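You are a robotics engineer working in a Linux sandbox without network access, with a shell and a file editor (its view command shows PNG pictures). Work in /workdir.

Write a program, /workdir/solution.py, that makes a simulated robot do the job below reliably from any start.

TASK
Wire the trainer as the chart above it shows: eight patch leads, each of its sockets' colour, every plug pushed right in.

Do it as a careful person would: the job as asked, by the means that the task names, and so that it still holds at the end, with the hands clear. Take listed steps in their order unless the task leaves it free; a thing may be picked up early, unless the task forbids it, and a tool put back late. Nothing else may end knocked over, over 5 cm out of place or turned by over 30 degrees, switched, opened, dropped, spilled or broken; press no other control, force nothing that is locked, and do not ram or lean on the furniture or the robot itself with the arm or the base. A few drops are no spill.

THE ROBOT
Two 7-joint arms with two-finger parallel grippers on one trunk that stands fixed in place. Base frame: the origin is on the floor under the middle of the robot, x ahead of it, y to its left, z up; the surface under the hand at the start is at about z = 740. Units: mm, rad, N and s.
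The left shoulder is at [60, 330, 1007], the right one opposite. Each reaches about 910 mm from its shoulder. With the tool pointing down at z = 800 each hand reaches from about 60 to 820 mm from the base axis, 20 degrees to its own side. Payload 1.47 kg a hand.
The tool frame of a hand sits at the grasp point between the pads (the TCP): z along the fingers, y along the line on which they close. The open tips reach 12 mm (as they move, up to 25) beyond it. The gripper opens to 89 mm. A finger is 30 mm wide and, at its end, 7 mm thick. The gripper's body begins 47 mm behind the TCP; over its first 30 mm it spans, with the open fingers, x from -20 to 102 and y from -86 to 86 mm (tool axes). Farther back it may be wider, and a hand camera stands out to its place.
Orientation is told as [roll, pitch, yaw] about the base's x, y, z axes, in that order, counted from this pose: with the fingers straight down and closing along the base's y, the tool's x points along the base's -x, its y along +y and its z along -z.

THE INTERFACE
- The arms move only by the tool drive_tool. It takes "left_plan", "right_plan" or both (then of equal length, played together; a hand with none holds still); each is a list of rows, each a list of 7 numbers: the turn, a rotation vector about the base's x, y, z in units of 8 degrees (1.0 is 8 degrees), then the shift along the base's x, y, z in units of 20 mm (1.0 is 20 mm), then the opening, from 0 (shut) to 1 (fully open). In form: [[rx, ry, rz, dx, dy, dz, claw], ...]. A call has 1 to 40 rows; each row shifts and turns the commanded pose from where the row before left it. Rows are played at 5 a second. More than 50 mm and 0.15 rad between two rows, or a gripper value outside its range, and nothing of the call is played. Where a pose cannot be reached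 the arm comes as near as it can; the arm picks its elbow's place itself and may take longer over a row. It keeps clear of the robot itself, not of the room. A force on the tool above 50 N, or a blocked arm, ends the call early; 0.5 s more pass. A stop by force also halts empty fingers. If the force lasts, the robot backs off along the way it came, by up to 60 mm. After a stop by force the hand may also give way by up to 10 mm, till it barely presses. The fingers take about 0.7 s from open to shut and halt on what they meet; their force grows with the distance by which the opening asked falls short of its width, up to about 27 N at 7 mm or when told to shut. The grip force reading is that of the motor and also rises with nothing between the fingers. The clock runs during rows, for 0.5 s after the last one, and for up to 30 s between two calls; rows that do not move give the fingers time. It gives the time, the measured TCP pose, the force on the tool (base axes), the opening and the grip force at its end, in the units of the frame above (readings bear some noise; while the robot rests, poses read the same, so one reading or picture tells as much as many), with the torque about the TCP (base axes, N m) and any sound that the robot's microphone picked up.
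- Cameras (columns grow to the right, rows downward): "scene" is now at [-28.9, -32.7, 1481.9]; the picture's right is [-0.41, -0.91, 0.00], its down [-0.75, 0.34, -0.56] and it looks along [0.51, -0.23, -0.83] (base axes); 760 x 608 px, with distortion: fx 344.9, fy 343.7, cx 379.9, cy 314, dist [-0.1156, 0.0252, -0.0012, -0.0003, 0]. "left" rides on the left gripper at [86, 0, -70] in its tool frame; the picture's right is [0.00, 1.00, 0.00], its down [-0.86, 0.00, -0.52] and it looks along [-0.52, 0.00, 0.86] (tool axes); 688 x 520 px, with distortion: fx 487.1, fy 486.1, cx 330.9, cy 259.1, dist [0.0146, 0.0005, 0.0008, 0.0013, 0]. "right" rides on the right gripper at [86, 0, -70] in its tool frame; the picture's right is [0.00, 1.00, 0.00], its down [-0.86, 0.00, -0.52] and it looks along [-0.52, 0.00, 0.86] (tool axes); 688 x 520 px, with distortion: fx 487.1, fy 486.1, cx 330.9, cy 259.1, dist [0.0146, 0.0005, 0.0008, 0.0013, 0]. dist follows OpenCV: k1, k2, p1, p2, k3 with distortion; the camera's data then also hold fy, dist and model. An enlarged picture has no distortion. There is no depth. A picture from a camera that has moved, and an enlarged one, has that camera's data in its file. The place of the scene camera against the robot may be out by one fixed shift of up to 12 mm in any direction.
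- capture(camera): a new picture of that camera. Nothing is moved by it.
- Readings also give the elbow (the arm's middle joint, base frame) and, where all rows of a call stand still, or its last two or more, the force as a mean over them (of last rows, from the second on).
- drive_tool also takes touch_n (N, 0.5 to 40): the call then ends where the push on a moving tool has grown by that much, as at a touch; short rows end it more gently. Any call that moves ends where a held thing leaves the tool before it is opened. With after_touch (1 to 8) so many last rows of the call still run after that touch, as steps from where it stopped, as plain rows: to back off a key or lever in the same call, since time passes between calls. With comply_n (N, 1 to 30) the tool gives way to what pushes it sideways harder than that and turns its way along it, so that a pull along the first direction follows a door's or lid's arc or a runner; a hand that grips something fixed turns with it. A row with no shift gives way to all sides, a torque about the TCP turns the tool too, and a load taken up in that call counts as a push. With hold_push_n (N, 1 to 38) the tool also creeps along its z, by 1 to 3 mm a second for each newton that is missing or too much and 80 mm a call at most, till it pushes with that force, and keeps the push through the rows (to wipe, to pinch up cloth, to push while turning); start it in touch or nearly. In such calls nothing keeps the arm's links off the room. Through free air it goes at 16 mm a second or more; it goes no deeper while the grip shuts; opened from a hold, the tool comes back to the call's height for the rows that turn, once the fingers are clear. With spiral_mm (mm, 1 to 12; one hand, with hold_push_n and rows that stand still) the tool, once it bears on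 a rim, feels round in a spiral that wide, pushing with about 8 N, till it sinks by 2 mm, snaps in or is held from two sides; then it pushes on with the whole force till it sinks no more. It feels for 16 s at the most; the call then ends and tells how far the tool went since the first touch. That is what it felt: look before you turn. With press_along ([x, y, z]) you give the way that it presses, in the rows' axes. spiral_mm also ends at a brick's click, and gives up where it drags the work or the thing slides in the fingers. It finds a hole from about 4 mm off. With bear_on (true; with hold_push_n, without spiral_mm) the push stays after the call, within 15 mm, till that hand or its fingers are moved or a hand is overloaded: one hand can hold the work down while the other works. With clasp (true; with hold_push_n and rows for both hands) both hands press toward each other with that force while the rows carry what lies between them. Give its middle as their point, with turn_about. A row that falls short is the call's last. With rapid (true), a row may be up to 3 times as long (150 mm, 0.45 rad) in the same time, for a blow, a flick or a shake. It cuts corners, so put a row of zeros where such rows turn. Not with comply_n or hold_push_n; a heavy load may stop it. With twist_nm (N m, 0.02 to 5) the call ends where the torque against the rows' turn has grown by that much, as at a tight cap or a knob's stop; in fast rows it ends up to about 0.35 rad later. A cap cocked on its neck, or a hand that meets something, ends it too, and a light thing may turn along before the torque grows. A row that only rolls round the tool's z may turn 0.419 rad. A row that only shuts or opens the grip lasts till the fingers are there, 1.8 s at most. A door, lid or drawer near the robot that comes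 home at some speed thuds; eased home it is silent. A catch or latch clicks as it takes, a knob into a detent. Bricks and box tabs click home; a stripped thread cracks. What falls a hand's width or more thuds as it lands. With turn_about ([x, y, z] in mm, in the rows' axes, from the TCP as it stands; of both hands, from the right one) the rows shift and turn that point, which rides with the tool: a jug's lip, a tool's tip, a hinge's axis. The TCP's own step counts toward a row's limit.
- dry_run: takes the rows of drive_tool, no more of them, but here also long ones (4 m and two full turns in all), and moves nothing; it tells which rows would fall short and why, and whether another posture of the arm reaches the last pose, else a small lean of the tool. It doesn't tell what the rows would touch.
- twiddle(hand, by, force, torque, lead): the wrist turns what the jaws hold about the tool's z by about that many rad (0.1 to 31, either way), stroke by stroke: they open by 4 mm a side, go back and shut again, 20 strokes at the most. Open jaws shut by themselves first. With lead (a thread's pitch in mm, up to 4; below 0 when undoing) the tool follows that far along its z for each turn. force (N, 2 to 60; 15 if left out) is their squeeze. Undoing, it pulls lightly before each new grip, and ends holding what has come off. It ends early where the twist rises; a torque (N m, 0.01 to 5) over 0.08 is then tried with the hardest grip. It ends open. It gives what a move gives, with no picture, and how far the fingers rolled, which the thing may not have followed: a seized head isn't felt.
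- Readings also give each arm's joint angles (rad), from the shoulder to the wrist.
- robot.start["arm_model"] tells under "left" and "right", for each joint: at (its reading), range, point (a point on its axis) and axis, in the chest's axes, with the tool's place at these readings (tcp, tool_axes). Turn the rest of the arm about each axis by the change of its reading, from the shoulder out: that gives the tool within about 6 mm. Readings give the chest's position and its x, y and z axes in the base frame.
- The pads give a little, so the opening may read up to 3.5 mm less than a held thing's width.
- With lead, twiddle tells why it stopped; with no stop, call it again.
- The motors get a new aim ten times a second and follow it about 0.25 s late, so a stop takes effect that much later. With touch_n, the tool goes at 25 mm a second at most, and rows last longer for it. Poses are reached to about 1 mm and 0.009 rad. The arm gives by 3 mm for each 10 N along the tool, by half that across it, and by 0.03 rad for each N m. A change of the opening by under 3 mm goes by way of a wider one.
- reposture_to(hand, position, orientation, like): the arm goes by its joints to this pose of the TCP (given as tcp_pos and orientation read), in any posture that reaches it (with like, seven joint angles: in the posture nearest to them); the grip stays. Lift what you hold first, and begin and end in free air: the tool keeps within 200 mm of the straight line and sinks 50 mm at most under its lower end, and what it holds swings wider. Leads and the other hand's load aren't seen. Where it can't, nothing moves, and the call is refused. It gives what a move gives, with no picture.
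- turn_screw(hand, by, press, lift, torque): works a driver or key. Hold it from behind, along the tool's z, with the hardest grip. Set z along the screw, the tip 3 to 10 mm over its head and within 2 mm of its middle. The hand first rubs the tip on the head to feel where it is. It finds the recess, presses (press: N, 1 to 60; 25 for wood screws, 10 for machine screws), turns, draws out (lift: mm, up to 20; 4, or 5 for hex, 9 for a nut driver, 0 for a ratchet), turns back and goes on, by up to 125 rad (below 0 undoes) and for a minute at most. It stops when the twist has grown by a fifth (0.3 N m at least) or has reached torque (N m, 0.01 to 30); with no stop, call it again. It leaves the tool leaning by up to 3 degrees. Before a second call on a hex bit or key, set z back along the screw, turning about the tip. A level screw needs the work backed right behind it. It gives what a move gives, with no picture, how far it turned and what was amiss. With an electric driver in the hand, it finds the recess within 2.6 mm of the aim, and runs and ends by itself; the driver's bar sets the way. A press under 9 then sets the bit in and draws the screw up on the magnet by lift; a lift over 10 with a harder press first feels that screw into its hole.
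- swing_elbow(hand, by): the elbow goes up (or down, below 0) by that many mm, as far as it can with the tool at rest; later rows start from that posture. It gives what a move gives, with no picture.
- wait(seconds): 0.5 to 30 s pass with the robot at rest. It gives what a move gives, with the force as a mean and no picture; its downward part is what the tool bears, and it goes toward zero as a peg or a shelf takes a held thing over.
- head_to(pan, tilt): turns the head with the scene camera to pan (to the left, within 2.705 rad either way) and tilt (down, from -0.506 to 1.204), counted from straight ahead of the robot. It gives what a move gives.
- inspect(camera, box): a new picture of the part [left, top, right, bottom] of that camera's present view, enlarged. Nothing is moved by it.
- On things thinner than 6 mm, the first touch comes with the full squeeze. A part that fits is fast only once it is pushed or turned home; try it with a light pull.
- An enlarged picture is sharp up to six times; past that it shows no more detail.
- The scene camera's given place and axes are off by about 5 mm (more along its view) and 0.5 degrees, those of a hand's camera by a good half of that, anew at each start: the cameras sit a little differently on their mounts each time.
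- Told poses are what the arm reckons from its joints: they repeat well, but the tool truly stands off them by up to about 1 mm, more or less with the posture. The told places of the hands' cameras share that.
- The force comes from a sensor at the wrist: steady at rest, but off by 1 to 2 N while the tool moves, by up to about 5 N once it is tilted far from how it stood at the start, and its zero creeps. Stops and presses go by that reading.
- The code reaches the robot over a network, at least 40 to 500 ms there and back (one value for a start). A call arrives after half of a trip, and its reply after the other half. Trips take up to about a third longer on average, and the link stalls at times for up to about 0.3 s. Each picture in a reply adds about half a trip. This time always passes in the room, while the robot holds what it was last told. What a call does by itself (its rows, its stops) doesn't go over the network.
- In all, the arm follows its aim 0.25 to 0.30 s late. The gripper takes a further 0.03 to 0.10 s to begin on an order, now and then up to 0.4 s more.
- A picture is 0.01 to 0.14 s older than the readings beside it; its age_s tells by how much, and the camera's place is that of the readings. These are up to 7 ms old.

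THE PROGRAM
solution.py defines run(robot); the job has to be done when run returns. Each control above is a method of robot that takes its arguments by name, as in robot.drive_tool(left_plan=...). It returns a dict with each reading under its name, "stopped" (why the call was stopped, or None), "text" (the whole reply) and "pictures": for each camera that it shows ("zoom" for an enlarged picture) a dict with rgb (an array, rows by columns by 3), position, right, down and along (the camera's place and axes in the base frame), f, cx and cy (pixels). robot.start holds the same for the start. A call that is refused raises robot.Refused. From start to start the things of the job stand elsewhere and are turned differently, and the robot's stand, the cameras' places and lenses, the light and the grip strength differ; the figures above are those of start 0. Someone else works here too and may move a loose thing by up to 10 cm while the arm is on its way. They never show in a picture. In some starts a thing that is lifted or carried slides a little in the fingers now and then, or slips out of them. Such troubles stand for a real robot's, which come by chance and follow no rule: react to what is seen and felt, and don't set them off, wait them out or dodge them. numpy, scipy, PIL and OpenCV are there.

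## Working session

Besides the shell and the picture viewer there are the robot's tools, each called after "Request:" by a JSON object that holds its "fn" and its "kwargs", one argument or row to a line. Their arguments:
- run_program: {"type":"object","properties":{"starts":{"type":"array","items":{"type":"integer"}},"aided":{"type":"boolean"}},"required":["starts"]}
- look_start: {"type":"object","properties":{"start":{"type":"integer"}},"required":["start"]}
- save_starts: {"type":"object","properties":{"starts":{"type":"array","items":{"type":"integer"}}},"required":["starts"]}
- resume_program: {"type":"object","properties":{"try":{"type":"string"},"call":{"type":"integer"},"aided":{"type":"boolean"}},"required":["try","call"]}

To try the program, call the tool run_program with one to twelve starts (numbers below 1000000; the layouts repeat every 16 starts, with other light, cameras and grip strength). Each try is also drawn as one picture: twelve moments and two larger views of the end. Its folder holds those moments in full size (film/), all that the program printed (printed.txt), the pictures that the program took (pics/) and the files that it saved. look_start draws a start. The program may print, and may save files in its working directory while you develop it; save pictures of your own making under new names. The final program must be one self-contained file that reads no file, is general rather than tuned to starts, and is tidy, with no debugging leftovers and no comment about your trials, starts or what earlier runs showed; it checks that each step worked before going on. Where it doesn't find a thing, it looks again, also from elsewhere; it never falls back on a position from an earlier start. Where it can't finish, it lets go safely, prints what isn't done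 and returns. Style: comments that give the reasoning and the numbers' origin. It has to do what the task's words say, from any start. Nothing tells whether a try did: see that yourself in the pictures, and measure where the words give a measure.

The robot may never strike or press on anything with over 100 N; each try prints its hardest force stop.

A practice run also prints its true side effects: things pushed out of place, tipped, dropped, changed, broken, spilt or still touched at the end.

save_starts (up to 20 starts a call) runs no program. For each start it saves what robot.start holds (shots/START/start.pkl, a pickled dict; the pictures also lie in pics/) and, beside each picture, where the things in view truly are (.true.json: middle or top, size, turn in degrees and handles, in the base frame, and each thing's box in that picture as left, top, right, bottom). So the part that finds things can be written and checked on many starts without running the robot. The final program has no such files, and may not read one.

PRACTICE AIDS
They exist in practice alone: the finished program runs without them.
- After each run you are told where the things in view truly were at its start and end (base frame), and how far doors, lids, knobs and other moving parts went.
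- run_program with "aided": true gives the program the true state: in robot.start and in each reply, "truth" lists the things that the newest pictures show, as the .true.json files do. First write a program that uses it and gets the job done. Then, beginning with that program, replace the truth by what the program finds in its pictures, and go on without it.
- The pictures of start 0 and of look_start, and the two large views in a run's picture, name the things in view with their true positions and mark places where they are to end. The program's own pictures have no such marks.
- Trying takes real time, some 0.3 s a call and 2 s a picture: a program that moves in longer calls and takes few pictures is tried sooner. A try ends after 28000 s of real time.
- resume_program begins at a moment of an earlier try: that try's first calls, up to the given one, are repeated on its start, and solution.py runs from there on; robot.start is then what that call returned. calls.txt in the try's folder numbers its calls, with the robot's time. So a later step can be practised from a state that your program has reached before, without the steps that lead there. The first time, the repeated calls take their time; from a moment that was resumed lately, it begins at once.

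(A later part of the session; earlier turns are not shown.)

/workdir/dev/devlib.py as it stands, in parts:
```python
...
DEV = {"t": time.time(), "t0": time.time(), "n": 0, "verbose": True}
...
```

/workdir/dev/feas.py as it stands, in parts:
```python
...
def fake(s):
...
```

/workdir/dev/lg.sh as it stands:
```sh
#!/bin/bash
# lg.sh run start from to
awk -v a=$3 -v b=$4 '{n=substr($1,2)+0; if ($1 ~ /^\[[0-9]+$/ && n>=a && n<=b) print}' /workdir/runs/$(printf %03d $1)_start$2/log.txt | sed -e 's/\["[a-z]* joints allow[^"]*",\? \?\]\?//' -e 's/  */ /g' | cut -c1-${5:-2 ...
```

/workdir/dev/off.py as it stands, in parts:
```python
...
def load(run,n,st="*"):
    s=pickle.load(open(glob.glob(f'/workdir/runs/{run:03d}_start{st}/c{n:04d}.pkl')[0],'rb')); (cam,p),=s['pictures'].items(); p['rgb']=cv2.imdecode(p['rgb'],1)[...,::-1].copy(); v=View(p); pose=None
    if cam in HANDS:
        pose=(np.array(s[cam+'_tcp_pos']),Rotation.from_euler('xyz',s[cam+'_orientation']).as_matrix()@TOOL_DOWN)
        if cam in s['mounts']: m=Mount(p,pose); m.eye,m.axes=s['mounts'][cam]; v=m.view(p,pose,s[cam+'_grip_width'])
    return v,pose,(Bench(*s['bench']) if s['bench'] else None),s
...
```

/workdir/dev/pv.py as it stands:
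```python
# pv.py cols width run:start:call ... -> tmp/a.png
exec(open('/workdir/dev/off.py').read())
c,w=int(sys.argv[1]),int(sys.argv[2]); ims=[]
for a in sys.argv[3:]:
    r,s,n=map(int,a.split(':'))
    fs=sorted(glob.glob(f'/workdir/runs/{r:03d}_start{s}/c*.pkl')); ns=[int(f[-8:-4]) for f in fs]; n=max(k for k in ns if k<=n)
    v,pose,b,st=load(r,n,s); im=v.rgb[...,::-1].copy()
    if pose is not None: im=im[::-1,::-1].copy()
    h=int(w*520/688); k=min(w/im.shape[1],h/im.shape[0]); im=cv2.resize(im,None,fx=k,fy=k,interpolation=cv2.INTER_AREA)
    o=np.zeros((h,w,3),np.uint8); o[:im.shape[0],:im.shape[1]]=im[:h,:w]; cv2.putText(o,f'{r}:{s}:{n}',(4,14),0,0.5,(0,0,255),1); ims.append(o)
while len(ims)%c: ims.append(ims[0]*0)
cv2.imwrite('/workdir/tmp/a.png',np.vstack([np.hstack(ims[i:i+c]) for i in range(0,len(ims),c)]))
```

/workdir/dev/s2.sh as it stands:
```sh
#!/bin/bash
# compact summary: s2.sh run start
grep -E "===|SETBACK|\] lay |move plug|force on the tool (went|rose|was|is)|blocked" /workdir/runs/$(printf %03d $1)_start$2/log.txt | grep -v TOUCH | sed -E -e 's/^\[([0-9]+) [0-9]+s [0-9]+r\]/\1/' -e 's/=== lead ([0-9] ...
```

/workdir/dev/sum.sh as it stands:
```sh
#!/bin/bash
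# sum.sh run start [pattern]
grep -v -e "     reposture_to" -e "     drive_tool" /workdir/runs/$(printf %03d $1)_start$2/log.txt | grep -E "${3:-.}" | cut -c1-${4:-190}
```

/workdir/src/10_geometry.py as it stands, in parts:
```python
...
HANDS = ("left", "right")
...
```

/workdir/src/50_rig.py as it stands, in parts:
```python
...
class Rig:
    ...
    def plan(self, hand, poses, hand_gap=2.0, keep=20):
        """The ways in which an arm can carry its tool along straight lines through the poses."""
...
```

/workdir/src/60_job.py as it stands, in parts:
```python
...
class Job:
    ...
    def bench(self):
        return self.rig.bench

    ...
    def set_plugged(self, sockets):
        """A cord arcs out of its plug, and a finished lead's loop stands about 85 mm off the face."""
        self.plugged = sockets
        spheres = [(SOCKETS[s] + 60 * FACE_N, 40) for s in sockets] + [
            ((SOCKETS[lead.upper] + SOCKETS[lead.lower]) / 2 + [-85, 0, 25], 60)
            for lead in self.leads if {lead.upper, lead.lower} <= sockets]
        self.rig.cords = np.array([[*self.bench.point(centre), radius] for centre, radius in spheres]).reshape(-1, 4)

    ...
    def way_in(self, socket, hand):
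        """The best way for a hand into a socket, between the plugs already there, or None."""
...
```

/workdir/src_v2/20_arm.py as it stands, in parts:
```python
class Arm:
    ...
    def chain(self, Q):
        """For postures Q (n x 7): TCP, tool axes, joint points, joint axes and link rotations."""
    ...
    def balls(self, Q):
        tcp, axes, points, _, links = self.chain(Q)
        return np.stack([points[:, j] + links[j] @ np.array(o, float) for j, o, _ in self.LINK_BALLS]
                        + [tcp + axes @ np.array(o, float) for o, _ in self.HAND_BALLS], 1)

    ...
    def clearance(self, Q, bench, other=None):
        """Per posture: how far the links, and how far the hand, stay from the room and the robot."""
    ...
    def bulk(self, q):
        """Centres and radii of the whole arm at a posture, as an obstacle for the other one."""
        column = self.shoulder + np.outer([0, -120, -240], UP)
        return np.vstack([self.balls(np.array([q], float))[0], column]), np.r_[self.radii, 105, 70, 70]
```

```bash
cd /workdir && for x in "13 4" "13 5" "13 9" "14 12" "14 13" "14 14" "14 4"; do set -- $x; echo "-- $x: $(grep -E 'SETBACK|===' runs/0$1_start$2/log.txt | sed -E -e 's/^\[([0-9]+) [0-9]+s [0-9]+r\] (SETBACK|===)/\1/' -e 's/ the / /g' | cut -c1-36 | head -22 | tr '\n' '|')"; done; ls runs | tr '\n' ' '
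```

```text
-- 13 4: 
-- 13 5: 
-- 13 9: 
-- 14 12: 12 lead 7 12|79 lead 3 13|127 free plug had to be turned first|135 another lead lies against yellow|143 another lead lies against yellow|186 free plug had to be turned first|199 fingers didn't close on yellow p|207 fingers came down on something|215 fingers came down on something|251 lead 5 14|275 green plug slipped out of finger|349 lead 6 15|361 fingers came down on something|395 fingers came down on something|429 lead 2 11|475 fingers came down on something|482 fingers came down on something|552 lead 4 10|602 fingers came down on something|610 fingers came down on something|670 free plug had to be turned first|698 lead 0 9|
-- 14 13: 11 lead 7 12|64 free plug had to be turned first|91 lead 3 13|162 lead 5 14|230 lead 6 15|243 a lead had to be moved first|310 lead 2 11|329 yellow plug sits badly in finger|384 lead 4 10|405 a lead had to be moved first|486 another lead lies against yellow|494 another lead lies against yellow|504 left hand fell short of its pose|
-- 14 14: 11 lead 7 12|83 lead 3 13|124 right arm was stopped: stopped (|134 another lead lies against yellow|142 another lead lies against yellow|198 fingers didn't close on yellow p|213 yellow plug slipped out of finge|214 right arm was stopped: stopped (|268 fingers didn't close on yellow p|270 lead 5 14|335 lead 6 15|398 lead 2 11|449 another lead lies against yellow|463 fingers didn't close on yellow p|474 another lead lies against yellow|484 another lead lies against yellow|565 lead 4 10|599 left hand fell short of its pose|638 lead 0 9|650 fingers came down on something|665 fingers came down on something|679 fingers came down on something|
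-- 14 4: 12 lead 7 12|85 lead 3 13|148 lead 5 14|219 free plug had to be turned first|247 lead 6 15|300 free plug had to be turned first|332 lead 2 11|402 lead 4 10|467 lead 0 9|528 lead 1 8|
002_start1 003_start1 004_start1 005_start1 006_start1 007_start1 008_start0 008_start1 008_start2 008_start3 008_start4 008_start5 008_start6 008_start7 009_start10 009_start11 009_start12 009_start13 009_start14 009_start15 009_start8 009_start9 010_start4 010_start5 010_start6 010_start9 011_start4 011_start9 012_start2 012_start4 012_start5 012_start9 013_start4 013_start5 013_start9 014_start12 014_start13 014_start14 014_start4 015_start0 015_start1 015_start12 015_start14 015_start2 015_start3 015_start5 015_start7 
```

```bash
cd /workdir && python dev/pv.py 4 470 14:4:148 14:4:247 14:4:402 14:4:600 14:13:162 14:13:310 14:13:486 14:14:124 14:14:270 14:14:449 14:12:251 14:12:552
```

```text
(no output)
```

View /workdir/tmp/a.png

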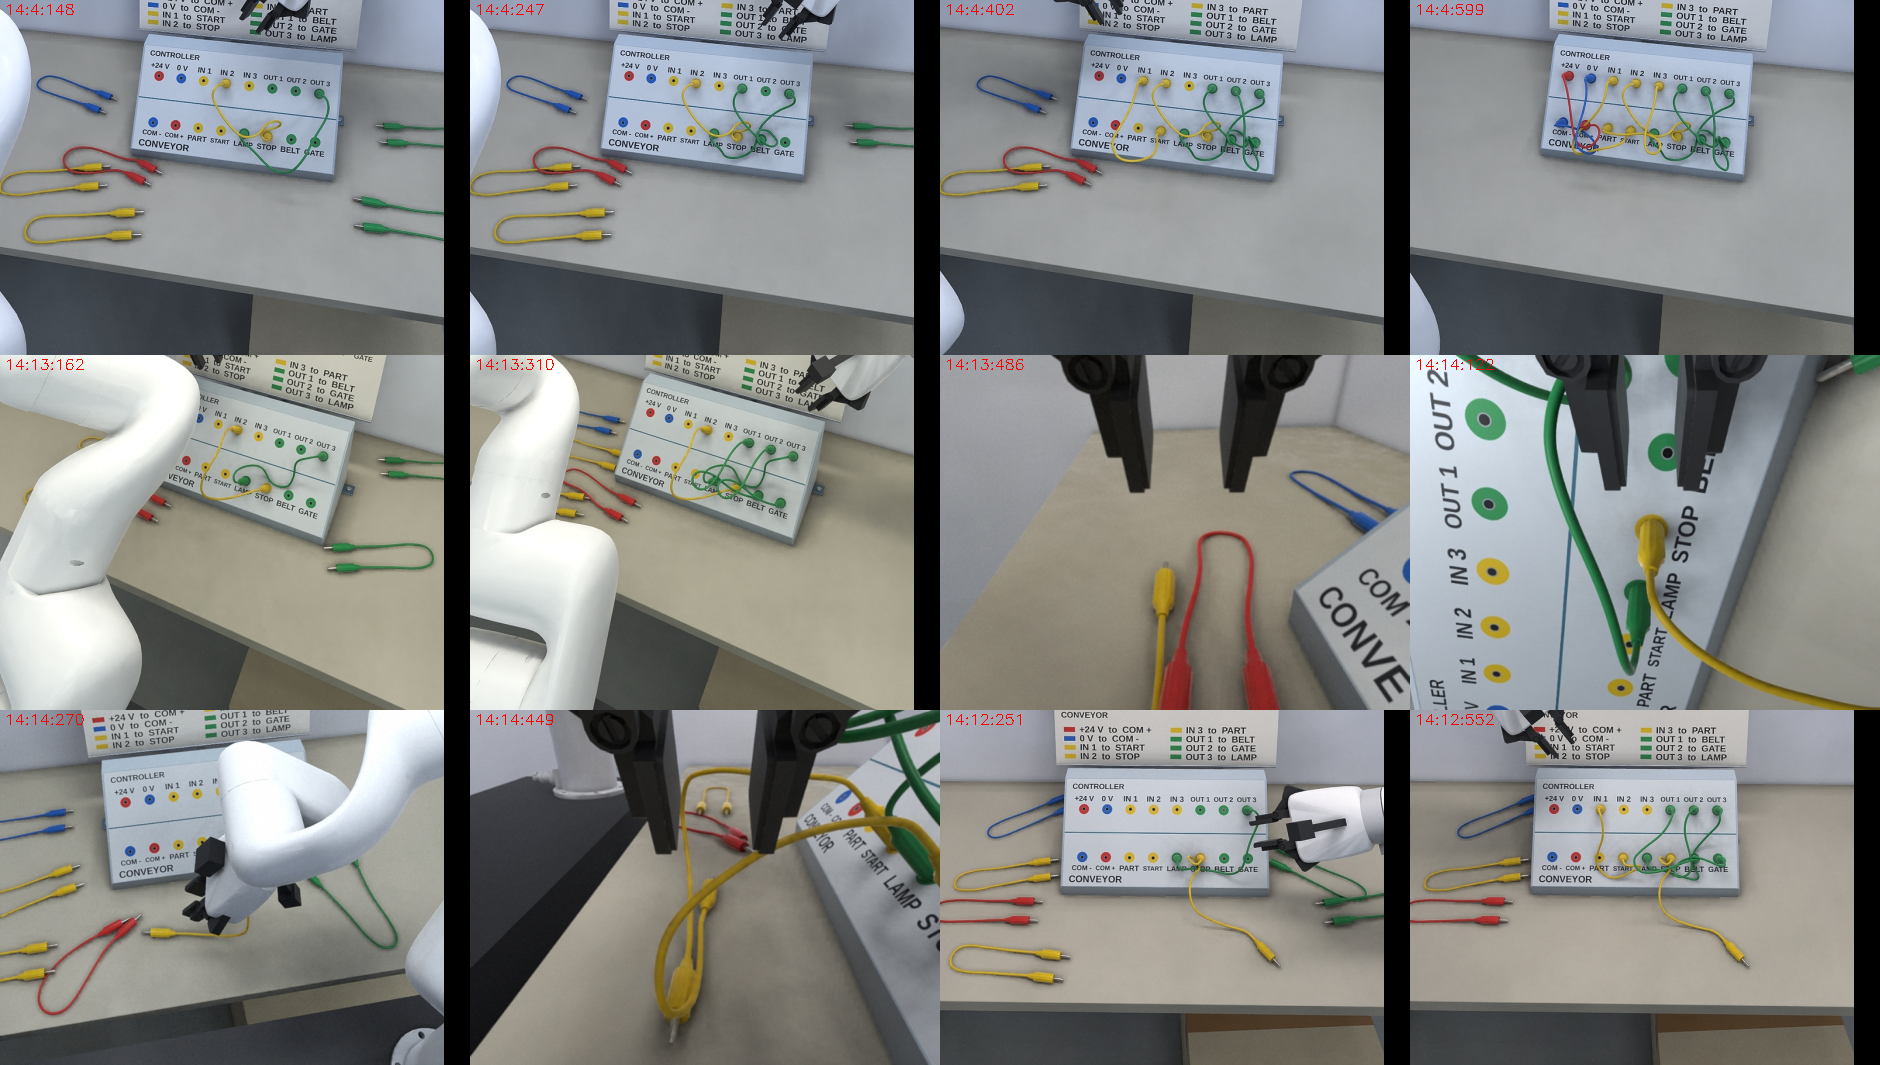

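```bash
cd /workdir && grep -H -B14 "sits badly" runs/015_start*/log.txt | grep -E "gripped|swung|badly" | sed -E -e 's/runs.015_start([0-9]+).log.txt.\[([0-9]+) [0-9]+s [0-9]+r\]/\1:\2/' -e 's/(swung [0-9]\.[0-9]{2})[0-9]*/\1/' | awk '{ if ($0 ~ /badly/) {print l " => " $1; l=""} else if ($0 ~ /gripped/) l=$0 ; else l=l " " $2 " " $3}'; python dev/pv.py 4 400 15:1:137 15:1:421 15:1:493 15:1:548 15:3:239 15:7:508 15:7:687 15:2:694 15:2:813 15:5:56 15:5:172 15:5:435
```

```text
1:137 gripped front -9.5 (63) rear 5.7 (0.079) swung 0.93 => 1:141
1:425 gripped front -0.2 (59) rear -5.1 (0.034) swung 0.99 => 1:425
 => 1:497
1:552 gripped front -9.5 (25) rear 6.2 (0.170) swung 0.98 => 1:552
14:877 gripped front 3.3 (102) rear -6.0 (0.021) swung 1.0 => 14:877
14:983 gripped front 3.2 (54) rear 0.0 (0.011) swung 1.0 => 14:983
2:698 gripped front -6.4 (27) rear 3.3 (0.237) swung 0.71 => 2:698
2:817 gripped front -7.7 (26) rear 2.4 (0.105) swung 1.0 => 2:817
3:241 gripped front -1.6 (84) rear -0.1 (0.209) swung 0.99 => 3:243
5:60 gripped front 1.6 (64) rear -4.8 (0.064) swung 1.0 => 5:60
5:176 gripped front -1.9 (69) rear -0.1 (0.128) swung 0.95 => 5:176
 => 5:439
7:512 gripped front 8.3 (44) rear 0.0 (0.009) swung 1.0 => 7:512
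7:691 gripped front 6.1 (32) rear 0.0 (0.020) swung 0.99 => 7:691
```

View /workdir/tmp/a.png

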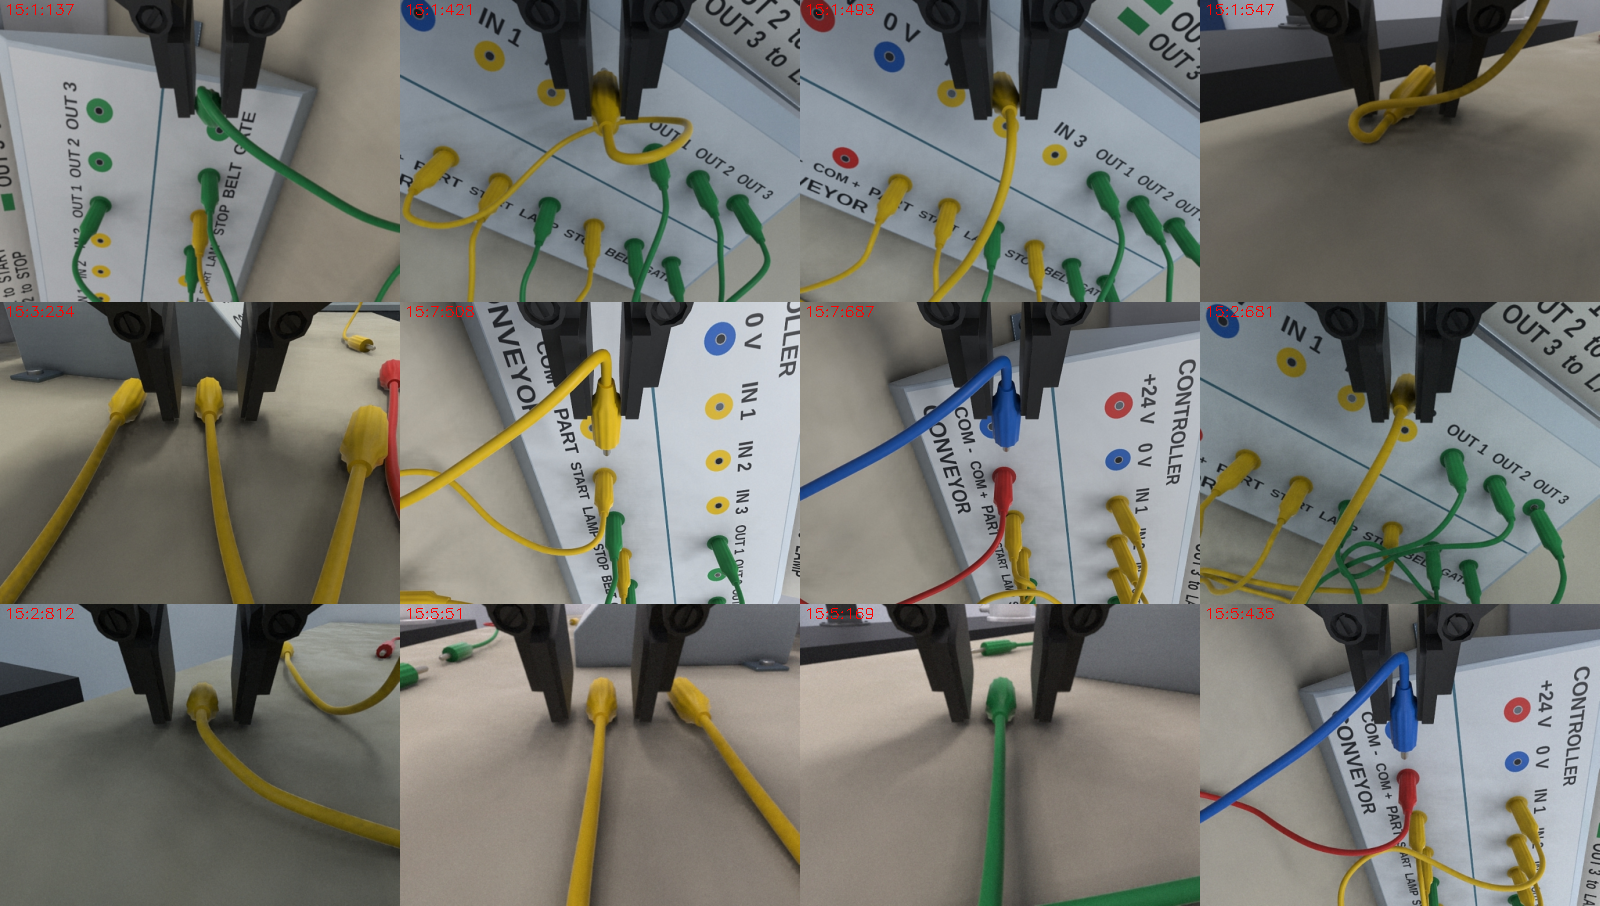

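```bash
cd /workdir && dev/lg.sh 15 7 679 687 150 | grep -v "way in"; dev/lg.sh 15 7 501 508 150; dev/lg.sh 15 5 428 435 150; python dev/pv.py 3 400 15:7:680 15:7:500 15:5:427 15:3:241 15:2:698 15:2:817
```

```text
[679 1280s 1868r] drive_tool left 1.9s 1.6r [620. 428.2 769.4] F [-0.3 0.8 0.8] w 26.0 q [-0.71 0.86 0.5 1.5 0.08 1.12 1. ] stopped in row 5 (left han
[679 1282s 1868r] touch [ 0.05 -0.23 -0.83]
[681 1282s 1871r] drive_tool left 1.7s 1.5r [620. 427.9 769.5] F [-0.2 0.4 0.7] w 12.0 q [-0.71 0.86 0.5 1.5 0.08 1.12 1. ] 
[682 1284s 1879r] drive_tool left 5.1s 7.6r [ 578. 361.1 1087.5] F [0. 0.6 0.1] w 12.0 q [-0.76 0.36 0.62 1.36 0.29 1.66 1.25] 
[683 1289s 1888r] drive_tool left 5.5s 9.2r [ 357.3 557.1 1087.5] F [-0.2 0.6 0.1] w 12.0 q [-1.13 -0.04 0.24 1.75 0.34 1.84 0.7 ] 
[684 1294s 1895r] drive_tool left 4.6s 7.2r [357.3 322.5 920.1] F [-0.4 0.5 0.1] w 12.0 q [-0.94 -0.5 0.56 2.6 0.74 1.34 0.78] 
[684 1299s 1895r] swivel 0.1 0.1 [-0.94 -0.5 0.56 2.6 0.74 1.34 0.78] [-2.36 -0.67 1.51 2.43 1.25 1.99 2.6 ]
[685 1299s 1902r] reposture_to left 3.2s 6.8r [399.6 368.9 907.3] F [0.4 0.7 0.5] w 12.0 q [-2.35 -0.62 1.52 2.44 1.24 1.94 2.62] 
[686 1302s 1905r] drive_tool left 1.7s 2.8r [439.3 367.7 866.2] F [-0.1 0.7 0.6] w 12.0 q [-2.54 -0.69 1.79 2.34 1.36 1.9 2.6 ] 
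[687 1304s 1906r] gripped front 6.0 (34) rear 0.0 (0.017)
[687 1304s 1906r] swung 0.9988839
[687 1304s 1906r] rings [0, 1] bench [-0.42 0.74 -1.16] hole [0. 0. 0.]
[502 927s 1292r] drive_tool left 1.9s 1.7r [485.1 397.5 769.4] F [-0.8 0.8 1.3] w 12.0 q [-0.73 0.37 0.38 2.27 0.55 0.76 0.84] 
[503 929s 1303r] drive_tool left 5.0s 11.0r [ 527.1 334.6 1087.6] F [ 0. 0.4 -0.1] w 12.0 q [-0.65 -0.02 0.38 1.78 0.52 1.49 1.32] 
[504 934s 1312r] drive_tool left 4.7s 9.4r [ 323.9 469. 1086.8] F [-0.2 0.2 0.2] w 12.0 q [-0.81 -0.34 0.01 2.06 0.37 1.8 0.78] 
[505 939s 1321r] drive_tool left 4.7s 9.4r [356.9 239.3 920.1] F [-0.2 0.8 0.3] w 12.0 q [-0.55 -0.56 0.47 2.68 0.82 1.22 1.01] 
[505 944s 1321r] swivel 0.6 0.5 [-0.55 -0.56 0.47 2.68 0.82 1.22 1.01] [-1.94 -0.79 1.33 2.62 1.44 2. 2.72]
[506 944s 1329r] reposture_to left 3.1s 7.2r [399.3 284.4 907.8] F [0.2 0.6 0.4] w 12.0 q [-1.91 -0.71 1.31 2.62 1.41 1.92 2.73] 
[507 947s 1332r] drive_tool left 1.6s 2.9r [439.3 284.5 866.1] F [0.3 0.4 0.6] w 12.0 q [-2.15 -0.69 1.64 2.51 1.52 1.84 2.69] 
[508 948s 1333r] gripped front 8.9 (52) rear 0.0 (0.007)
[508 948s 1333r] swung 1.0
[508 948s 1333r] rings [1, 2, 3, 4] bench [-0.36 1.12 -0.67] hole [0. 0. 0.]
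[429 742s 1263r] drive_tool left 1.3s 1.4r [634.8 317.5 769.5] F [ 1.5 -0.4 -0.1] w 12.0 q [-0.28 0.72 0.16 1.66 0.5 0.96 1.01] 
[430 743s 1273r] drive_tool left 5.0s 9.9r [ 526.3 248.2 1085. ] F [ 1.2 -0.4 -0.9] w 12.0 q [-0.25 -0.01 0.17 1.78 0.52 1.47 1.34] 
[431 748s 1283r] drive_tool left 5.0s 10.0r [ 333.1 457.9 1085.3] F [ 1.3 -0.4 -1.1] w 12.0 q [-0.46 -0.36 -0.24 2.08 0.32 1.75 0.9 ] 
[432 753s 1292r] drive_tool left 4.4s 9.0r [332.9 222.4 918.3] F [ 1.3 -0.3 -1. ] w 12.0 q [-0.22 -0.62 0.22 2.78 0.74 1.12 1.15] 
[432 758s 1292r] swivel 1.4 1.3 [-0.22 -0.62 0.22 2.78 0.74 1.12 1.15] [-1.91 -0.94 1.32 2.66 1.53 2.12 2.73]
[433 758s 1299r] reposture_to left 2.9s 6.5r [396.3 268.5 905.7] F [ 1.5 -0.6 -1.1] w 12.0 q [-1.88 -0.84 1.31 2.66 1.49 2.03 2.74] 
[434 761s 1302r] drive_tool left 1.4s 2.8r [436.7 267.9 863.8] F [ 1.7 -0.8 -1.4] w 12.0 q [-2.07 -0.83 1.59 2.55 1.62 1.95 2.7 ] 
[435 762s 1303r] rings [0, 1] bench [1.87 0.3 2.32] hole [0. 0. 0.]
```

View /workdir/tmp/a.png

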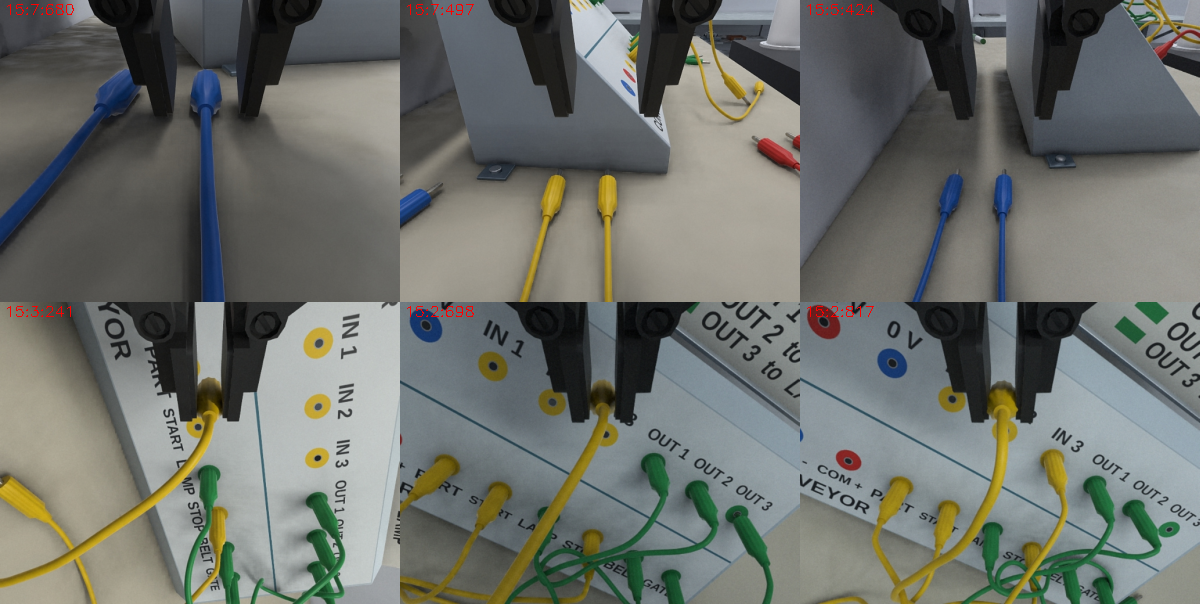

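```bash
cd /workdir
cat dev/feas.py dev/lanes.py; grep -h -o "the arm would meet [a-z' ]*\|row [0-9]*: [a-z' ]*;" runs/015_start*/log.txt | sed 's/row [0-9]*: //' | sort | uniq -c; grep -c "refused" runs/015_start*/log.txt | tr '\n' ' '; grep -h "refused" runs/015_start*/log.txt | cut -d']' -f2- | cut -c1-150 | sed 's/[0-9]\+/N/g' | sort | uniq -c
```

```text
exec(open('/workdir/dev/off.py').read())
B=pickle.load(open('/workdir/tmp/benches.pkl','rb')); P=pickle.load(open('/workdir/tmp/plugs.pkl','rb'))
PAIRS=[(0,9),(1,8),(2,11),(3,13),(4,10),(5,14),(6,15),(7,12)]
def fake(s):
    st=start(s); job=Job.__new__(Job); rig=job.rig=Rig.__new__(Rig)
    rig.now=dict(st); rig.arms={h:Arm(st,h) for h in HANDS}; rig.parked=set(); rig.cords=np.zeros((0,4)); rig.bench=Bench([*B[s][0][:2],740],B[s][1]); rig.aim={}
    job.litter=Litter(); job.plugged=set(); job.colours=cols; job.failed=[]; job.begun=[]; job.leads=[Lead(u,l,cols[l]) for u,l in PAIRS]
    plugs=[Plug(*p) for side in P[s] for p in side]
    job.litter.plugs=plugs
    for p in plugs:
        m=min((q for q in plugs if q is not p and q.colour==p.colour),key=lambda q:abs(np.linalg.norm(q.face-p.face)-38)+50*(1-q.pin@p.pin))
        pts=np.vstack([p.at(np.arange(-10,150,1.0)),np.linspace(p.at(150),m.at(150),40)])
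        for o in (-2,0,2): job.litter.maps[p.colour][job.litter.index(job.bench,pts+[o,0,0])]=True
    return job
exec(open('/workdir/dev/feas.py').read())
DEV['file']='/dev/null'
ims=[]
C={'red':(0,0,255),'green':(0,160,0),'yellow':(0,200,220),'blue':(255,0,0)}
for s in map(int,sys.argv[2:]):
    job=fake(s); b=job.bench; out=[]; t=time.time()
    P2=lambda p:(int(450-b.local(p)[1]),int(200-b.local(p)[0]))
    im=np.full((460,900,3),255,np.uint8); cv2.rectangle(im,(450-184,80),(450+184,268),(128,128,128),1); cv2.line(im,(0,455),(900,455),(0,0,0))
    for c,m in job.litter.maps.items():
        for q in job.litter.cells[m]: cv2.circle(im,P2(b.point(q)),1,C[c])
    for p in job.litter.plugs: cv2.line(im,P2(p.at(5)),P2(p.at(28)),C[p.colour],12)
    drawn={}
    while job.next_lead():
        lead=job.next_lead(); upper,lower=lead.upper,lead.lower
        if job.anchor(lead) is not None:
            ways=job.ways_in(upper,HANDS[lower>11]); c=[job.plan_carrying(lead.free,w,lower).cost for w in ways]
            out.append(f"T{upper}:"+"/".join("%.1f"%x for x in c))
            if min(c)>=9:
                job.take=job.go=job.put_down=lambda *a,**k:None; job.rig.aim={h:(np.zeros(3),np.eye(3)) for h in HANDS}
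                lanes=job.lanes(lead,lower,job.litter.without(b,lead.free,0)); r=None
                for way,hand in itertools.product(ways,HANDS):
                    r=job.move_plug(hand,lead.free,lanes,lambda p: job.plan_carrying(p,way,lower).cost<6)
                    if r: break
                out[-1]+=f"[MOVE {np.round(b.local(lead.free.face)[:2])}->{r and np.round(b.local(r.face)[:2])}]"
            job.litter.maps[lead.colour][drawn[lower]]=False; job.litter.plugs=[p for p in job.litter.plugs if p is not lead.free]; job.set_plugged(job.plugged|{upper}); continue
        hand=HANDS[lower>11]
        way=job.ways_in(lower,hand)[0]; second=job.ways_in(upper,way.hand)
        c=sorted([p for p in job.litter.plugs if p.colour==cols[lower] and not job.owned(p) and (job.bench.local(p.face)[1]>0)==(hand=="left")],key=lambda p:abs(job.bench.local(p.face)[1])/200+max(0,job.bench.local(p.face)[0]+100)/100)
        r=None
        for p in c[:2]:
            r=job.plan_lead(lead,p,way,second)
            if r: break
        if c: job.litter=job.litter.without(job.bench,p); cv2.putText(im,str(lower),P2(p.at(-25)),0,0.45,(0,0,0),1)
        lead.free=r.free if r else job.lanes(lead,lower,job.litter)[0][1]
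        hd=r and round(np.degrees(np.arctan2(*(r.lay[0][1]@usual_hold(None).pin)[1::-1])))
        out.append(f"B{lower-8}:"+(f"{r.cost:.1f}/{r.plan.cost:.1f}h{hd}" if r else "NONE"))
        f=lead.free; root=b.point([-110,SOCKETS[lower,1],0])
        drawn[lower]=job.litter.index(b,np.vstack([f.at(np.arange(-10,45,1.)),np.linspace(f.at(45),root,200)])); job.litter.maps[lead.colour][drawn[lower]]=True
        cv2.line(im,P2(f.at(0)),P2(f.at(42)),(255,0,255),3); cv2.line(im,P2(f.at(42)),P2(root),(255,0,255),1); cv2.putText(im,f"{lower}",P2(f.at(0)),0,0.45,(255,0,255),1)
        job.begun.append(lead); job.litter.plugs.append(f); job.set_plugged(job.plugged|{lower})
    print(s," ".join(out),f"{time.time()-t:.0f}s",flush=True)
    cv2.putText(im,str(s),(60,130),0,1,(0,0,0),2); ims.append(im[100:,50:850])
cv2.imwrite('/workdir/tmp/'+sys.argv[1],np.vstack([np.hstack(ims[i:i+2]) for i in range(0,len(ims),2)]))
      8 the arm would meet the other arm;
runs/015_start0/log.txt:4 runs/015_start1/log.txt:1 runs/015_start12/log.txt:15 runs/015_start14/log.txt:1 runs/015_start2/log.txt:6 runs/015_start3/log.txt:5 runs/015_start5/log.txt:3 runs/015_start7/log.txt:2      37  refused it found no way there; nothing moved
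```

```bash
cd /workdir && cat > tmp/t1.py <<'E'
exec(open('/workdir/dev/feas.py').read())
DEV['file']='/dev/null'
v,pose,b,st=load(15,114,2)
job=fake(2); A=job.rig.arms
ql,qr=np.array(st['left_joint angles']),np.array(st['right_joint angles'])
print(ql,qr,st['left_elbow'],st['left_tcp_pos'],st['right_elbow'])
c,r=A['left'].bulk(ql); Bq=A['right'].balls(qr[None])[0]
d=np.linalg.norm(Bq[:,None]-c,axis=2)-r-A['right'].radii[:,None]
for k in np.argsort(d.ravel())[:4]:
    i,j=np.unravel_index(k,d.shape); print(i,j,d[i,j].round(),Bq[i],c[j])
# B4 last
for s in range(16):
    job=fake(s); job.set_plugged({13,14,15,5,6}); out=[]
    for h in HANDS:
        w=job.way_in(12,h); out.append((h[0],w and (w.azimuth,round(w.plan.cost,1))))
    job.set_plugged({12,13,14,15,5,6,7,11,3})
    for h in HANDS:
        w=job.way_in(4,h); out.append(('T4'+h[0],w and (w.azimuth,round(w.plan.cost,1))))
    print(s,job.bench.origin[:2].round(),out)
E
python tmp/t1.py; grep -h "would meet" runs/015_start2/log.txt | head -1 | cut -c150-700; dev/sum.sh 15 12 "swivel|refused" 170 | head -14
```

```text
[-1.12  0.45 -0.32  1.11  0.13  1.61  1.74] [ 1.26  0.28 -0.01  1.85  0.33  0.53  2.58] [120.0, 492.0, 1249.1] [198.0, 900.2, 1091.0] [101.0, -204.1, 1273.9]
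14 20 43.0 [ 215.06  261.47 1021.39] [  59.9  330.1 1006.9]
10 20 51.0 [ 223.06  238.93 1060.33] [  59.9  330.1 1006.9]
12 20 56.0 [ 195.06  226.4  1081.96] [  59.9  330.1 1006.9]
18 20 67.0 [245.06 281.52 986.77] [  59.9  330.1 1006.9]
0 [ 506. -240.] [('l', (80, np.float64(0.0))), ('r', (-40, np.float64(0.0))), ('T4l', (40, np.float64(0.0))), ('T4r', (-33, np.float64(0.0)))]
1 [505.   9.] [('l', (80, np.float64(0.0))), ('r', (-40, np.float64(0.0))), ('T4l', (33, np.float64(0.0))), ('T4r', (-33, np.float64(0.0)))]
2 [456. 409.] [('l', (80, np.float64(0.0))), ('r', (-40, np.float64(0.1))), ('T4l', (33, np.float64(0.0))), ('T4r', None)]
3 [654. 159.] [('l', (80, np.float64(0.0))), ('r', (-40, np.float64(0.0))), ('T4l', (40, np.float64(0.1))), ('T4r', None)]
4 [555. 111.] [('l', (80, np.float64(0.0))), ('r', (-40, np.float64(0.0))), ('T4l', (33, np.float64(0.0))), ('T4r', (-33, np.float64(0.0)))]
5 [503.  59.] [('l', (80, np.float64(0.0))), ('r', (-40, np.float64(0.0))), ('T4l', (33, np.float64(0.0))), ('T4r', (-33, np.float64(0.0)))]
6 [505. -42.] [('l', (80, np.float64(0.0))), ('r', (-40, np.float64(0.0))), ('T4l', (33, np.float64(0.0))), ('T4r', (-33, np.float64(0.0)))]
7 [505. 160.] [('l', (80, np.float64(0.0))), ('r', (-40, np.float64(0.0))), ('T4l', (33, np.float64(0.0))), ('T4r', (-33, np.float64(0.0)))]
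8 [606. 109.] [('l', (80, np.float64(0.0))), ('r', (-40, np.float64(0.0))), ('T4l', (33, np.float64(0.0))), ('T4r', (-40, np.float64(0.0)))]
9 [605. -39.] [('l', (80, np.float64(0.0))), ('r', (-40, np.float64(0.0))), ('T4l', (33, np.float64(0.4))), ('T4r', (-33, np.float64(0.0)))]
10 [603. 260.] [('l', (80, np.float64(0.0))), ('r', (-40, np.float64(0.0))), ('T4l', (33, np.float64(0.0))), ('T4r', None)]
11 [655. 110.] [('l', (80, np.float64(0.0))), ('r', (-40, np.float64(0.0))), ('T4l', (40, np.float64(0.2))), ('T4r', (-40, np.float64(2.0)))]
12 [656.   9.] [('l', (80, np.float64(0.0))), ('r', (-40, np.float64(0.0))), ('T4l', (40, np.float64(0.7))), ('T4r', (-40, np.float64(0.5)))]
13 [555. 309.] [('l', (80, np.float64(0.0))), ('r', (-40, np.float64(0.0))), ('T4l', (33, np.float64(0.0))), ('T4r', (-40, np.float64(5.0)))]
14 [454. -91.] [('l', (80, np.float64(0.5))), ('r', (-40, np.float64(0.0))), ('T4l', (33, np.float64(0.0))), ('T4r', (-33, np.float64(0.0)))]
15 [655. 159.] [('l', (80, np.float64(0.0))), ('r', (-40, np.float64(0.0))), ('T4l', (40, np.float64(0.2))), ('T4r', None)]
and out of reach, approached as far as the arm can: row 13 (row 13: the arm would meet the other arm; short by 10.0 mm and 0.0 rad)', "right joints allow a turn about the tool's z of: [0.0, -2.443]"]
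[26 56s 94r] swivel 5.2 1.0 [ 2.66 -0.28 -1.94  2.2   0.29  0.52  2.  ] [ 2.28 -1.53 -1.41  1.91  1.99 -0.66  1.87]
[26 56s 95r] refused it found no way there; nothing moved
[27 58s 99r] refused it found no way there; nothing moved
[57 113s 197r] swivel 5.1 0.0 [ 2.35  0.45 -1.79  2.43  1.18  0.55  2.04] [ 2.19 -1.36 -1.57  1.84  2.47 -0.58  1.43]
[57 113s 199r] refused it found no way there; nothing moved
[86 169s 277r] swivel 5.7 0.0 [ 1.79  0.23 -1.56  2.24  0.93  1.    1.25] [ 1.82 -1.   -1.69  2.39  0.26  0.29 -2.55]
[86 169s 278r] refused it found no way there; nothing moved
[86 169s 278r] refused it found no way there; nothing moved
[86 169s 279r] refused it found no way there; nothing moved
[86 169s 279r] swivel 5.9 0.0 [ 1.79  0.23 -1.56  2.24  0.93  1.    1.25] [ 1.79 -1.18 -1.71  2.39 -0.25  0.29 -2.17]
[86 169s 279r] refused it found no way there; nothing moved
[86 169s 279r] refused it found no way there; nothing moved
[86 169s 280r] refused it found no way there; nothing moved
[86 169s 280r] swivel 6.3 0.0 [ 1.79  0.23 -1.56  2.24  0.93  1.    1.25] [ 1.77 -1.43 -1.7   2.35 -0.79  0.41 -1.78]
```

```bash
cd /workdir && cat > tmp/t2.py <<'E'
exec(open('/workdir/dev/feas.py').read())
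import re
DEV['file']='/dev/null'
rows=[]
for d in sorted(glob.glob('/workdir/runs/015_start*')):
    s=int(d.split('start')[1]); A=fake(s).rig.arms; L=open(d+'/log.txt').read().splitlines(); hand=None
    for i,l in enumerate(L):
        m=re.search(r'(drive_tool|reposture_to) (left|right)',l)
        if m: hand=m[2]
        if '] swivel' in l:
            a,b=[np.array(x.split(),float) for x in re.findall(r'\[([-\d. ]+)\]',l)[-2:]]
            ref='refused' in L[i+1]
            Q=np.linspace(a,b,21); arm=A[hand]; tcp=arm.chain(Q)[0]; Bq=arm.balls(Q); r=arm.radii
            mast=(np.hypot(Bq[...,0]+100,Bq[...,1])-r).min()
            lk,tl=arm.clearance(Q,None); 
            col=Bq[:,3:]-arm.shoulder; col[...,2]=np.maximum(col[...,2],0); own=(np.linalg.norm(col,axis=2)-r[3:]).min()
            rows.append((ref,s,int(l[1:].split()[0]),hand[0],np.abs(b-a).max().round(1),int(np.abs(b-a).argmax()),round(mast),round(own),round(tcp[[0,-1],2].min()-tcp[:,2].min()),round(tcp[:,2].min()-740),round((Bq[...,2]-r).min()-740),Q[:,5].min().round(2),Q[:,5].max().round(2),Q[:,3].max().round(2),np.round(np.abs(b-a),1)))
print('ref s call hand dmax j mast own sink lowtcp lowball q6min q6max q4max')
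for r in rows:
    if r[0]: print(*r)
ok=np.array([r[4:14] for r in rows if not r[0]],float); print(len(ok)); print(np.percentile(ok,[0,5,50,95,100],axis=0).round(1))
E
python tmp/t2.py
```

```text
ref s call hand dmax j mast own sink lowtcp lowball q6min q6max q4max
True 0 191 r 2.3 1 284 149 16 163 144 1.39 1.89 2.84 [0.2 2.3 0.4 1.  1.6 0.5 0.3]
True 0 220 l 2.6 4 264 289 0 167 148 0.22 0.34 2.1 [0.5 0.1 0.3 0.  2.6 0.1 0.4]
True 0 273 l 1.8 4 241 269 1 164 146 0.37 0.39 2.29 [0.5 0.1 0.3 0.  1.8 0.  0.4]
True 1 443 l 4.1 6 353 260 0 180 161 0.66 0.97 2.37 [0.  0.1 0.2 0.4 0.1 0.3 4.1]
True 12 26 r 1.7 4 324 278 1 162 144 -0.66 0.52 2.2 [0.4 1.2 0.5 0.3 1.7 1.2 0.1]
True 12 57 r 1.8 1 139 253 0 164 147 -0.58 0.55 2.43 [0.2 1.8 0.2 0.6 1.3 1.1 0.6]
True 12 86 r 3.8 6 220 258 0 165 148 0.29 1.0 2.39 [0.  1.2 0.1 0.1 0.7 0.7 3.8]
True 12 86 r 3.4 6 220 258 5 160 144 0.29 1.0 2.39 [0.  1.4 0.1 0.1 1.2 0.7 3.4]
True 12 86 r 3.0 6 220 263 14 155 138 0.41 1.0 2.35 [0.  1.7 0.1 0.1 1.7 0.6 3. ]
True 12 508 l 4.5 6 354 259 0 165 148 0.36 0.67 2.38 [0.  0.4 0.3 0.  0.4 0.3 4.5]
True 12 584 l 4.4 6 363 247 0 166 148 0.46 0.72 2.46 [0.  0.5 0.4 0.1 0.1 0.3 4.4]
True 2 63 r 2.7 4 212 315 0 167 149 0.22 0.48 1.79 [0.1 0.1 0.2 0.2 2.7 0.3 0.2]
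True 2 313 r 2.4 4 219 288 0 162 145 0.3 0.35 2.11 [0.4 0.  0.2 0.  2.4 0.  0.1]
True 2 347 l 1.0 1 216 175 0 145 129 1.53 1.73 2.48 [0.1 1.  0.4 0.4 0.8 0.2 0.2]
True 3 26 r 2.6 4 323 299 11 155 133 -0.27 0.49 1.99 [0.4 0.7 0.4 0.3 2.6 0.8 0.7]
True 3 156 r 4.2 6 398 270 0 163 139 0.19 0.94 2.28 [0.2 0.1 0.3 0.1 0.  0.8 4.2]
True 3 371 l 1.8 6 332 296 1 178 159 1.22 1.45 2.02 [0.1 0.4 0.1 0.5 0.6 0.2 1.8]
True 5 55 r 1.9 4 272 216 0 165 148 -0.14 0.35 2.59 [0.2 0.7 0.6 0.  1.9 0.5 0.2]
True 5 81 r 3.2 6 319 223 0 165 147 -0.16 1.04 2.45 [0.5 0.3 0.4 0.  1.2 1.2 3.2]
True 7 148 r 1.5 1 112 238 22 146 126 -0.01 0.99 2.5 [0.6 1.5 0.5 0.1 1.2 1.  0.3]
True 7 443 r 1.7 6 148 301 0 180 162 0.97 1.5 1.97 [0.5 0.8 0.8 0.1 0.  0.5 1.7]
157
[[  0.6   0.   73.  108.    0.  111.   92.   -1.4  -1.    1.4]
 [  0.8   0.8 114.6 129.    0.  135.4 118.2  -1.3  -0.8   1.8]
 [  1.6   6.  282.  219.    0.  168.  150.    0.8   1.2   2.5]
 [  2.6   6.  384.2 312.   33.4 180.  162.    1.7   2.    2.8]
 [  4.2   6.  395.  340.   58.  182.  164.    2.    2.2   3. ]]
```

```bash
cd /workdir && dev/sum.sh 15 1 "^\[(38[0-9]|39[0-7]|44[0-9]|45[0-5]) " 120 | grep -E "gripped|probe|push|hole" | cut -c1-125 | sed 's/  */ /g' | head -12; echo; dev/sum.sh 15 2 "^\[(40[0-9]|41[0-9]|42[0-9]|43[0-4]) " 130 | grep -E "gripped|probe|push|hole" | sed 's/  */ /g' | head -9; echo; dev/lg.sh 15 0 354 356 130; dev/s2.sh 15 14 60 | cut -c1-200 | awk '{k=$2 substr($0,length($0)-30); if (k!=p) print; p=k}' | grep '!!' | head -12;  python dev/pv.py 4 400 15:1:385 15:2:407 15:2:435 15:0:352 15:2:744 15:2:747 15:1:741 15:3:681
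```

```text
[389 664s 1082r] gripped front -4.2 (29) rear -0.0 (0.040)
[389 664s 1082r] rings [1, 2, 3, 4] bench [0.61 0.42 0.25] hole [-0.05 -0.15 -0.05]
[391 665s 1085r] gripped front -4.3 (30) rear -0.0 (0.039)
[391 665s 1086r] rings [1, 2] bench [0.9 0.37 0.23] hole [0. 0. 0.]
[393 666s 1089r] gripped front -4.2 (29) rear -0.0 (0.155)
[393 666s 1089r] rings [2, 3, 4] bench [0.47 0.4 0.51] hole [-0.03 -0.07 -0.03]
[395 670s 1096r] probe (0, 0) from [-9.51 0.05 0.43] to [ 9.31 -0.44 0.27] F [-0.14 0.12 -0.08]
[397 674s 1102r] push False [23.29 -3.36 -0.14] F [-1.91 -3.35 -0.08]
[447 763s 1302r] gripped front -3.5 (79) rear -1.3 (0.062)
[447 763s 1302r] rings [1, 2, 3] bench [0.87 0.38 0.06] hole [0. 0. 0.]
[449 764s 1306r] rings [1, 2] bench [ 0.41 0.24 -0.26] hole [0. 0. 0.]
[451 765s 1310r] rings [2, 3] bench [ 0.87 0.66 -0.06] hole [0. 0. 0.]

[407 778s 1269r] rings [4] bench [-0.13 -0.08 -0.8 ] hole [0. 0. 0.]
[409 779s 1274r] gripped front 0.6 (33) rear 2.3 (0.080)
[409 779s 1274r] rings [4, 7] bench [-0.02 -0.48 -1.22] hole [0.1 0.01 0.1 ]
[411 783s 1280r] probe (0, 0) from [-9.38 -0.46 0.1 ] to [-7.26 0.76 0.04] F [-2.26 0.54 0.84]
[414 787s 1286r] probe (1.8, 0) from [-11.6 1.65 -0.2 ] to [-7.22 2.13 0.3 ] F [-1.84 -0.26 0.64]
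[417 791s 1291r] probe (-1.8, 0) from [-11.59 -1.44 0.49] to [-7.56 -2.18 0.26] F [-1.77 -0.15 0.69]
[420 795s 1298r] probe (0, 1.8) from [-11.3 1.09 1.72] to [-5.82 0.51 2.62] F [-0.43 0.09 0.66]
[423 798s 1304r] probe (0, -1.8) from [-10.11 0.2 -1.52] to [-7.56 0.32 -1.6 ] F [-1.27 0.26 0.66]
[426 801s 1310r] gripped front 0.5 (50) rear 2.1 (0.080)

[354 706s 1068r] survey [-160. -158.] y(-218,-199) 0.91 c0
[354 706s 1068r] free plug doubts [13] [[89.0]]
[354 706s 1068r] free plug 13 [-218.42 -199.3 6.5 ] [-0.59 -0.81 0. ] expected [-210. -205. 6.5] [ 0. -1. 0.]
[354 706s 1068r] way in 3 right 0.4 -33
[354 706s 1068r] way in 3 left 0.1 33
[355 706s 1072r] reposture_to right 3.8s 4.2r [ 651.3 -248.7 1034.5] F [1.2 0.5 1.7] w 25.9 q [ 1.29 0.24 -1.41 2.05 -1.74 -0.28 -
[356 710s 1074r] reposture_to right 2.0s 2.1r [ 553.4 -284.8 915.3] F [-0.5 1.3 2.6] w 27.5 q [ 1.38 -0.24 -1.24 2.45 -1.45 0.49 -
[356 712s 1074r] SETBACK the right arm was stopped: stopped (right hand): the force on the tool passed its limit at 50 N (the read
267 ==T4(10) | 276 !! another lead lies against the yellow plug
286 ==T4(10) | 288 move plug yellow [-180 298 6 ] to [-210. -79. 6] [ 0. -1 | 306 !! the free plug had to be moved first
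337 ==T3(13) | 341 lay again 2 [-210. -205. 6] [ 0. -1. 0.] | 348 !! the right hand was stopped: stopped in row 11 (right 
351 ==T3(13) | 358 move plug yellow [ -40 -229 6 ] to [-210. -205. 6] [ 0.  | 372 !! the free plug had to be moved first
399 ==B9 | 404 move plug red [-124 149 6 ] to [-100. 250. 6] [ 0 -0 0.  | 417 !! a lead had to be moved first
418 ==B9 | 422 move plug red [-126 223 6 ] to [-70. 310. 6] [-0 -1. 0.  | 433 !! the fingers came down on something
520 ==B9 | 532 !! no red lead could be taken
533 ==B9 | 543 !! no red lead could be taken
544 ==B9 | 554 !! no red lead could be taken
577 ==B8 | 579 move plug blue [ 75 275 6 ] to [-70. 310. 6] [ 0 -1. 0.  | 590 !! a lead had to be moved first
644 ==T4(10) | 657 !! the yellow plug isn't where it was
658 ==T4(10) | 666 lay again 1 [-210. 205. 6] [-0. 1. 0.] | 670 !! the left hand was stopped: stopped in row 11 (left ha
```

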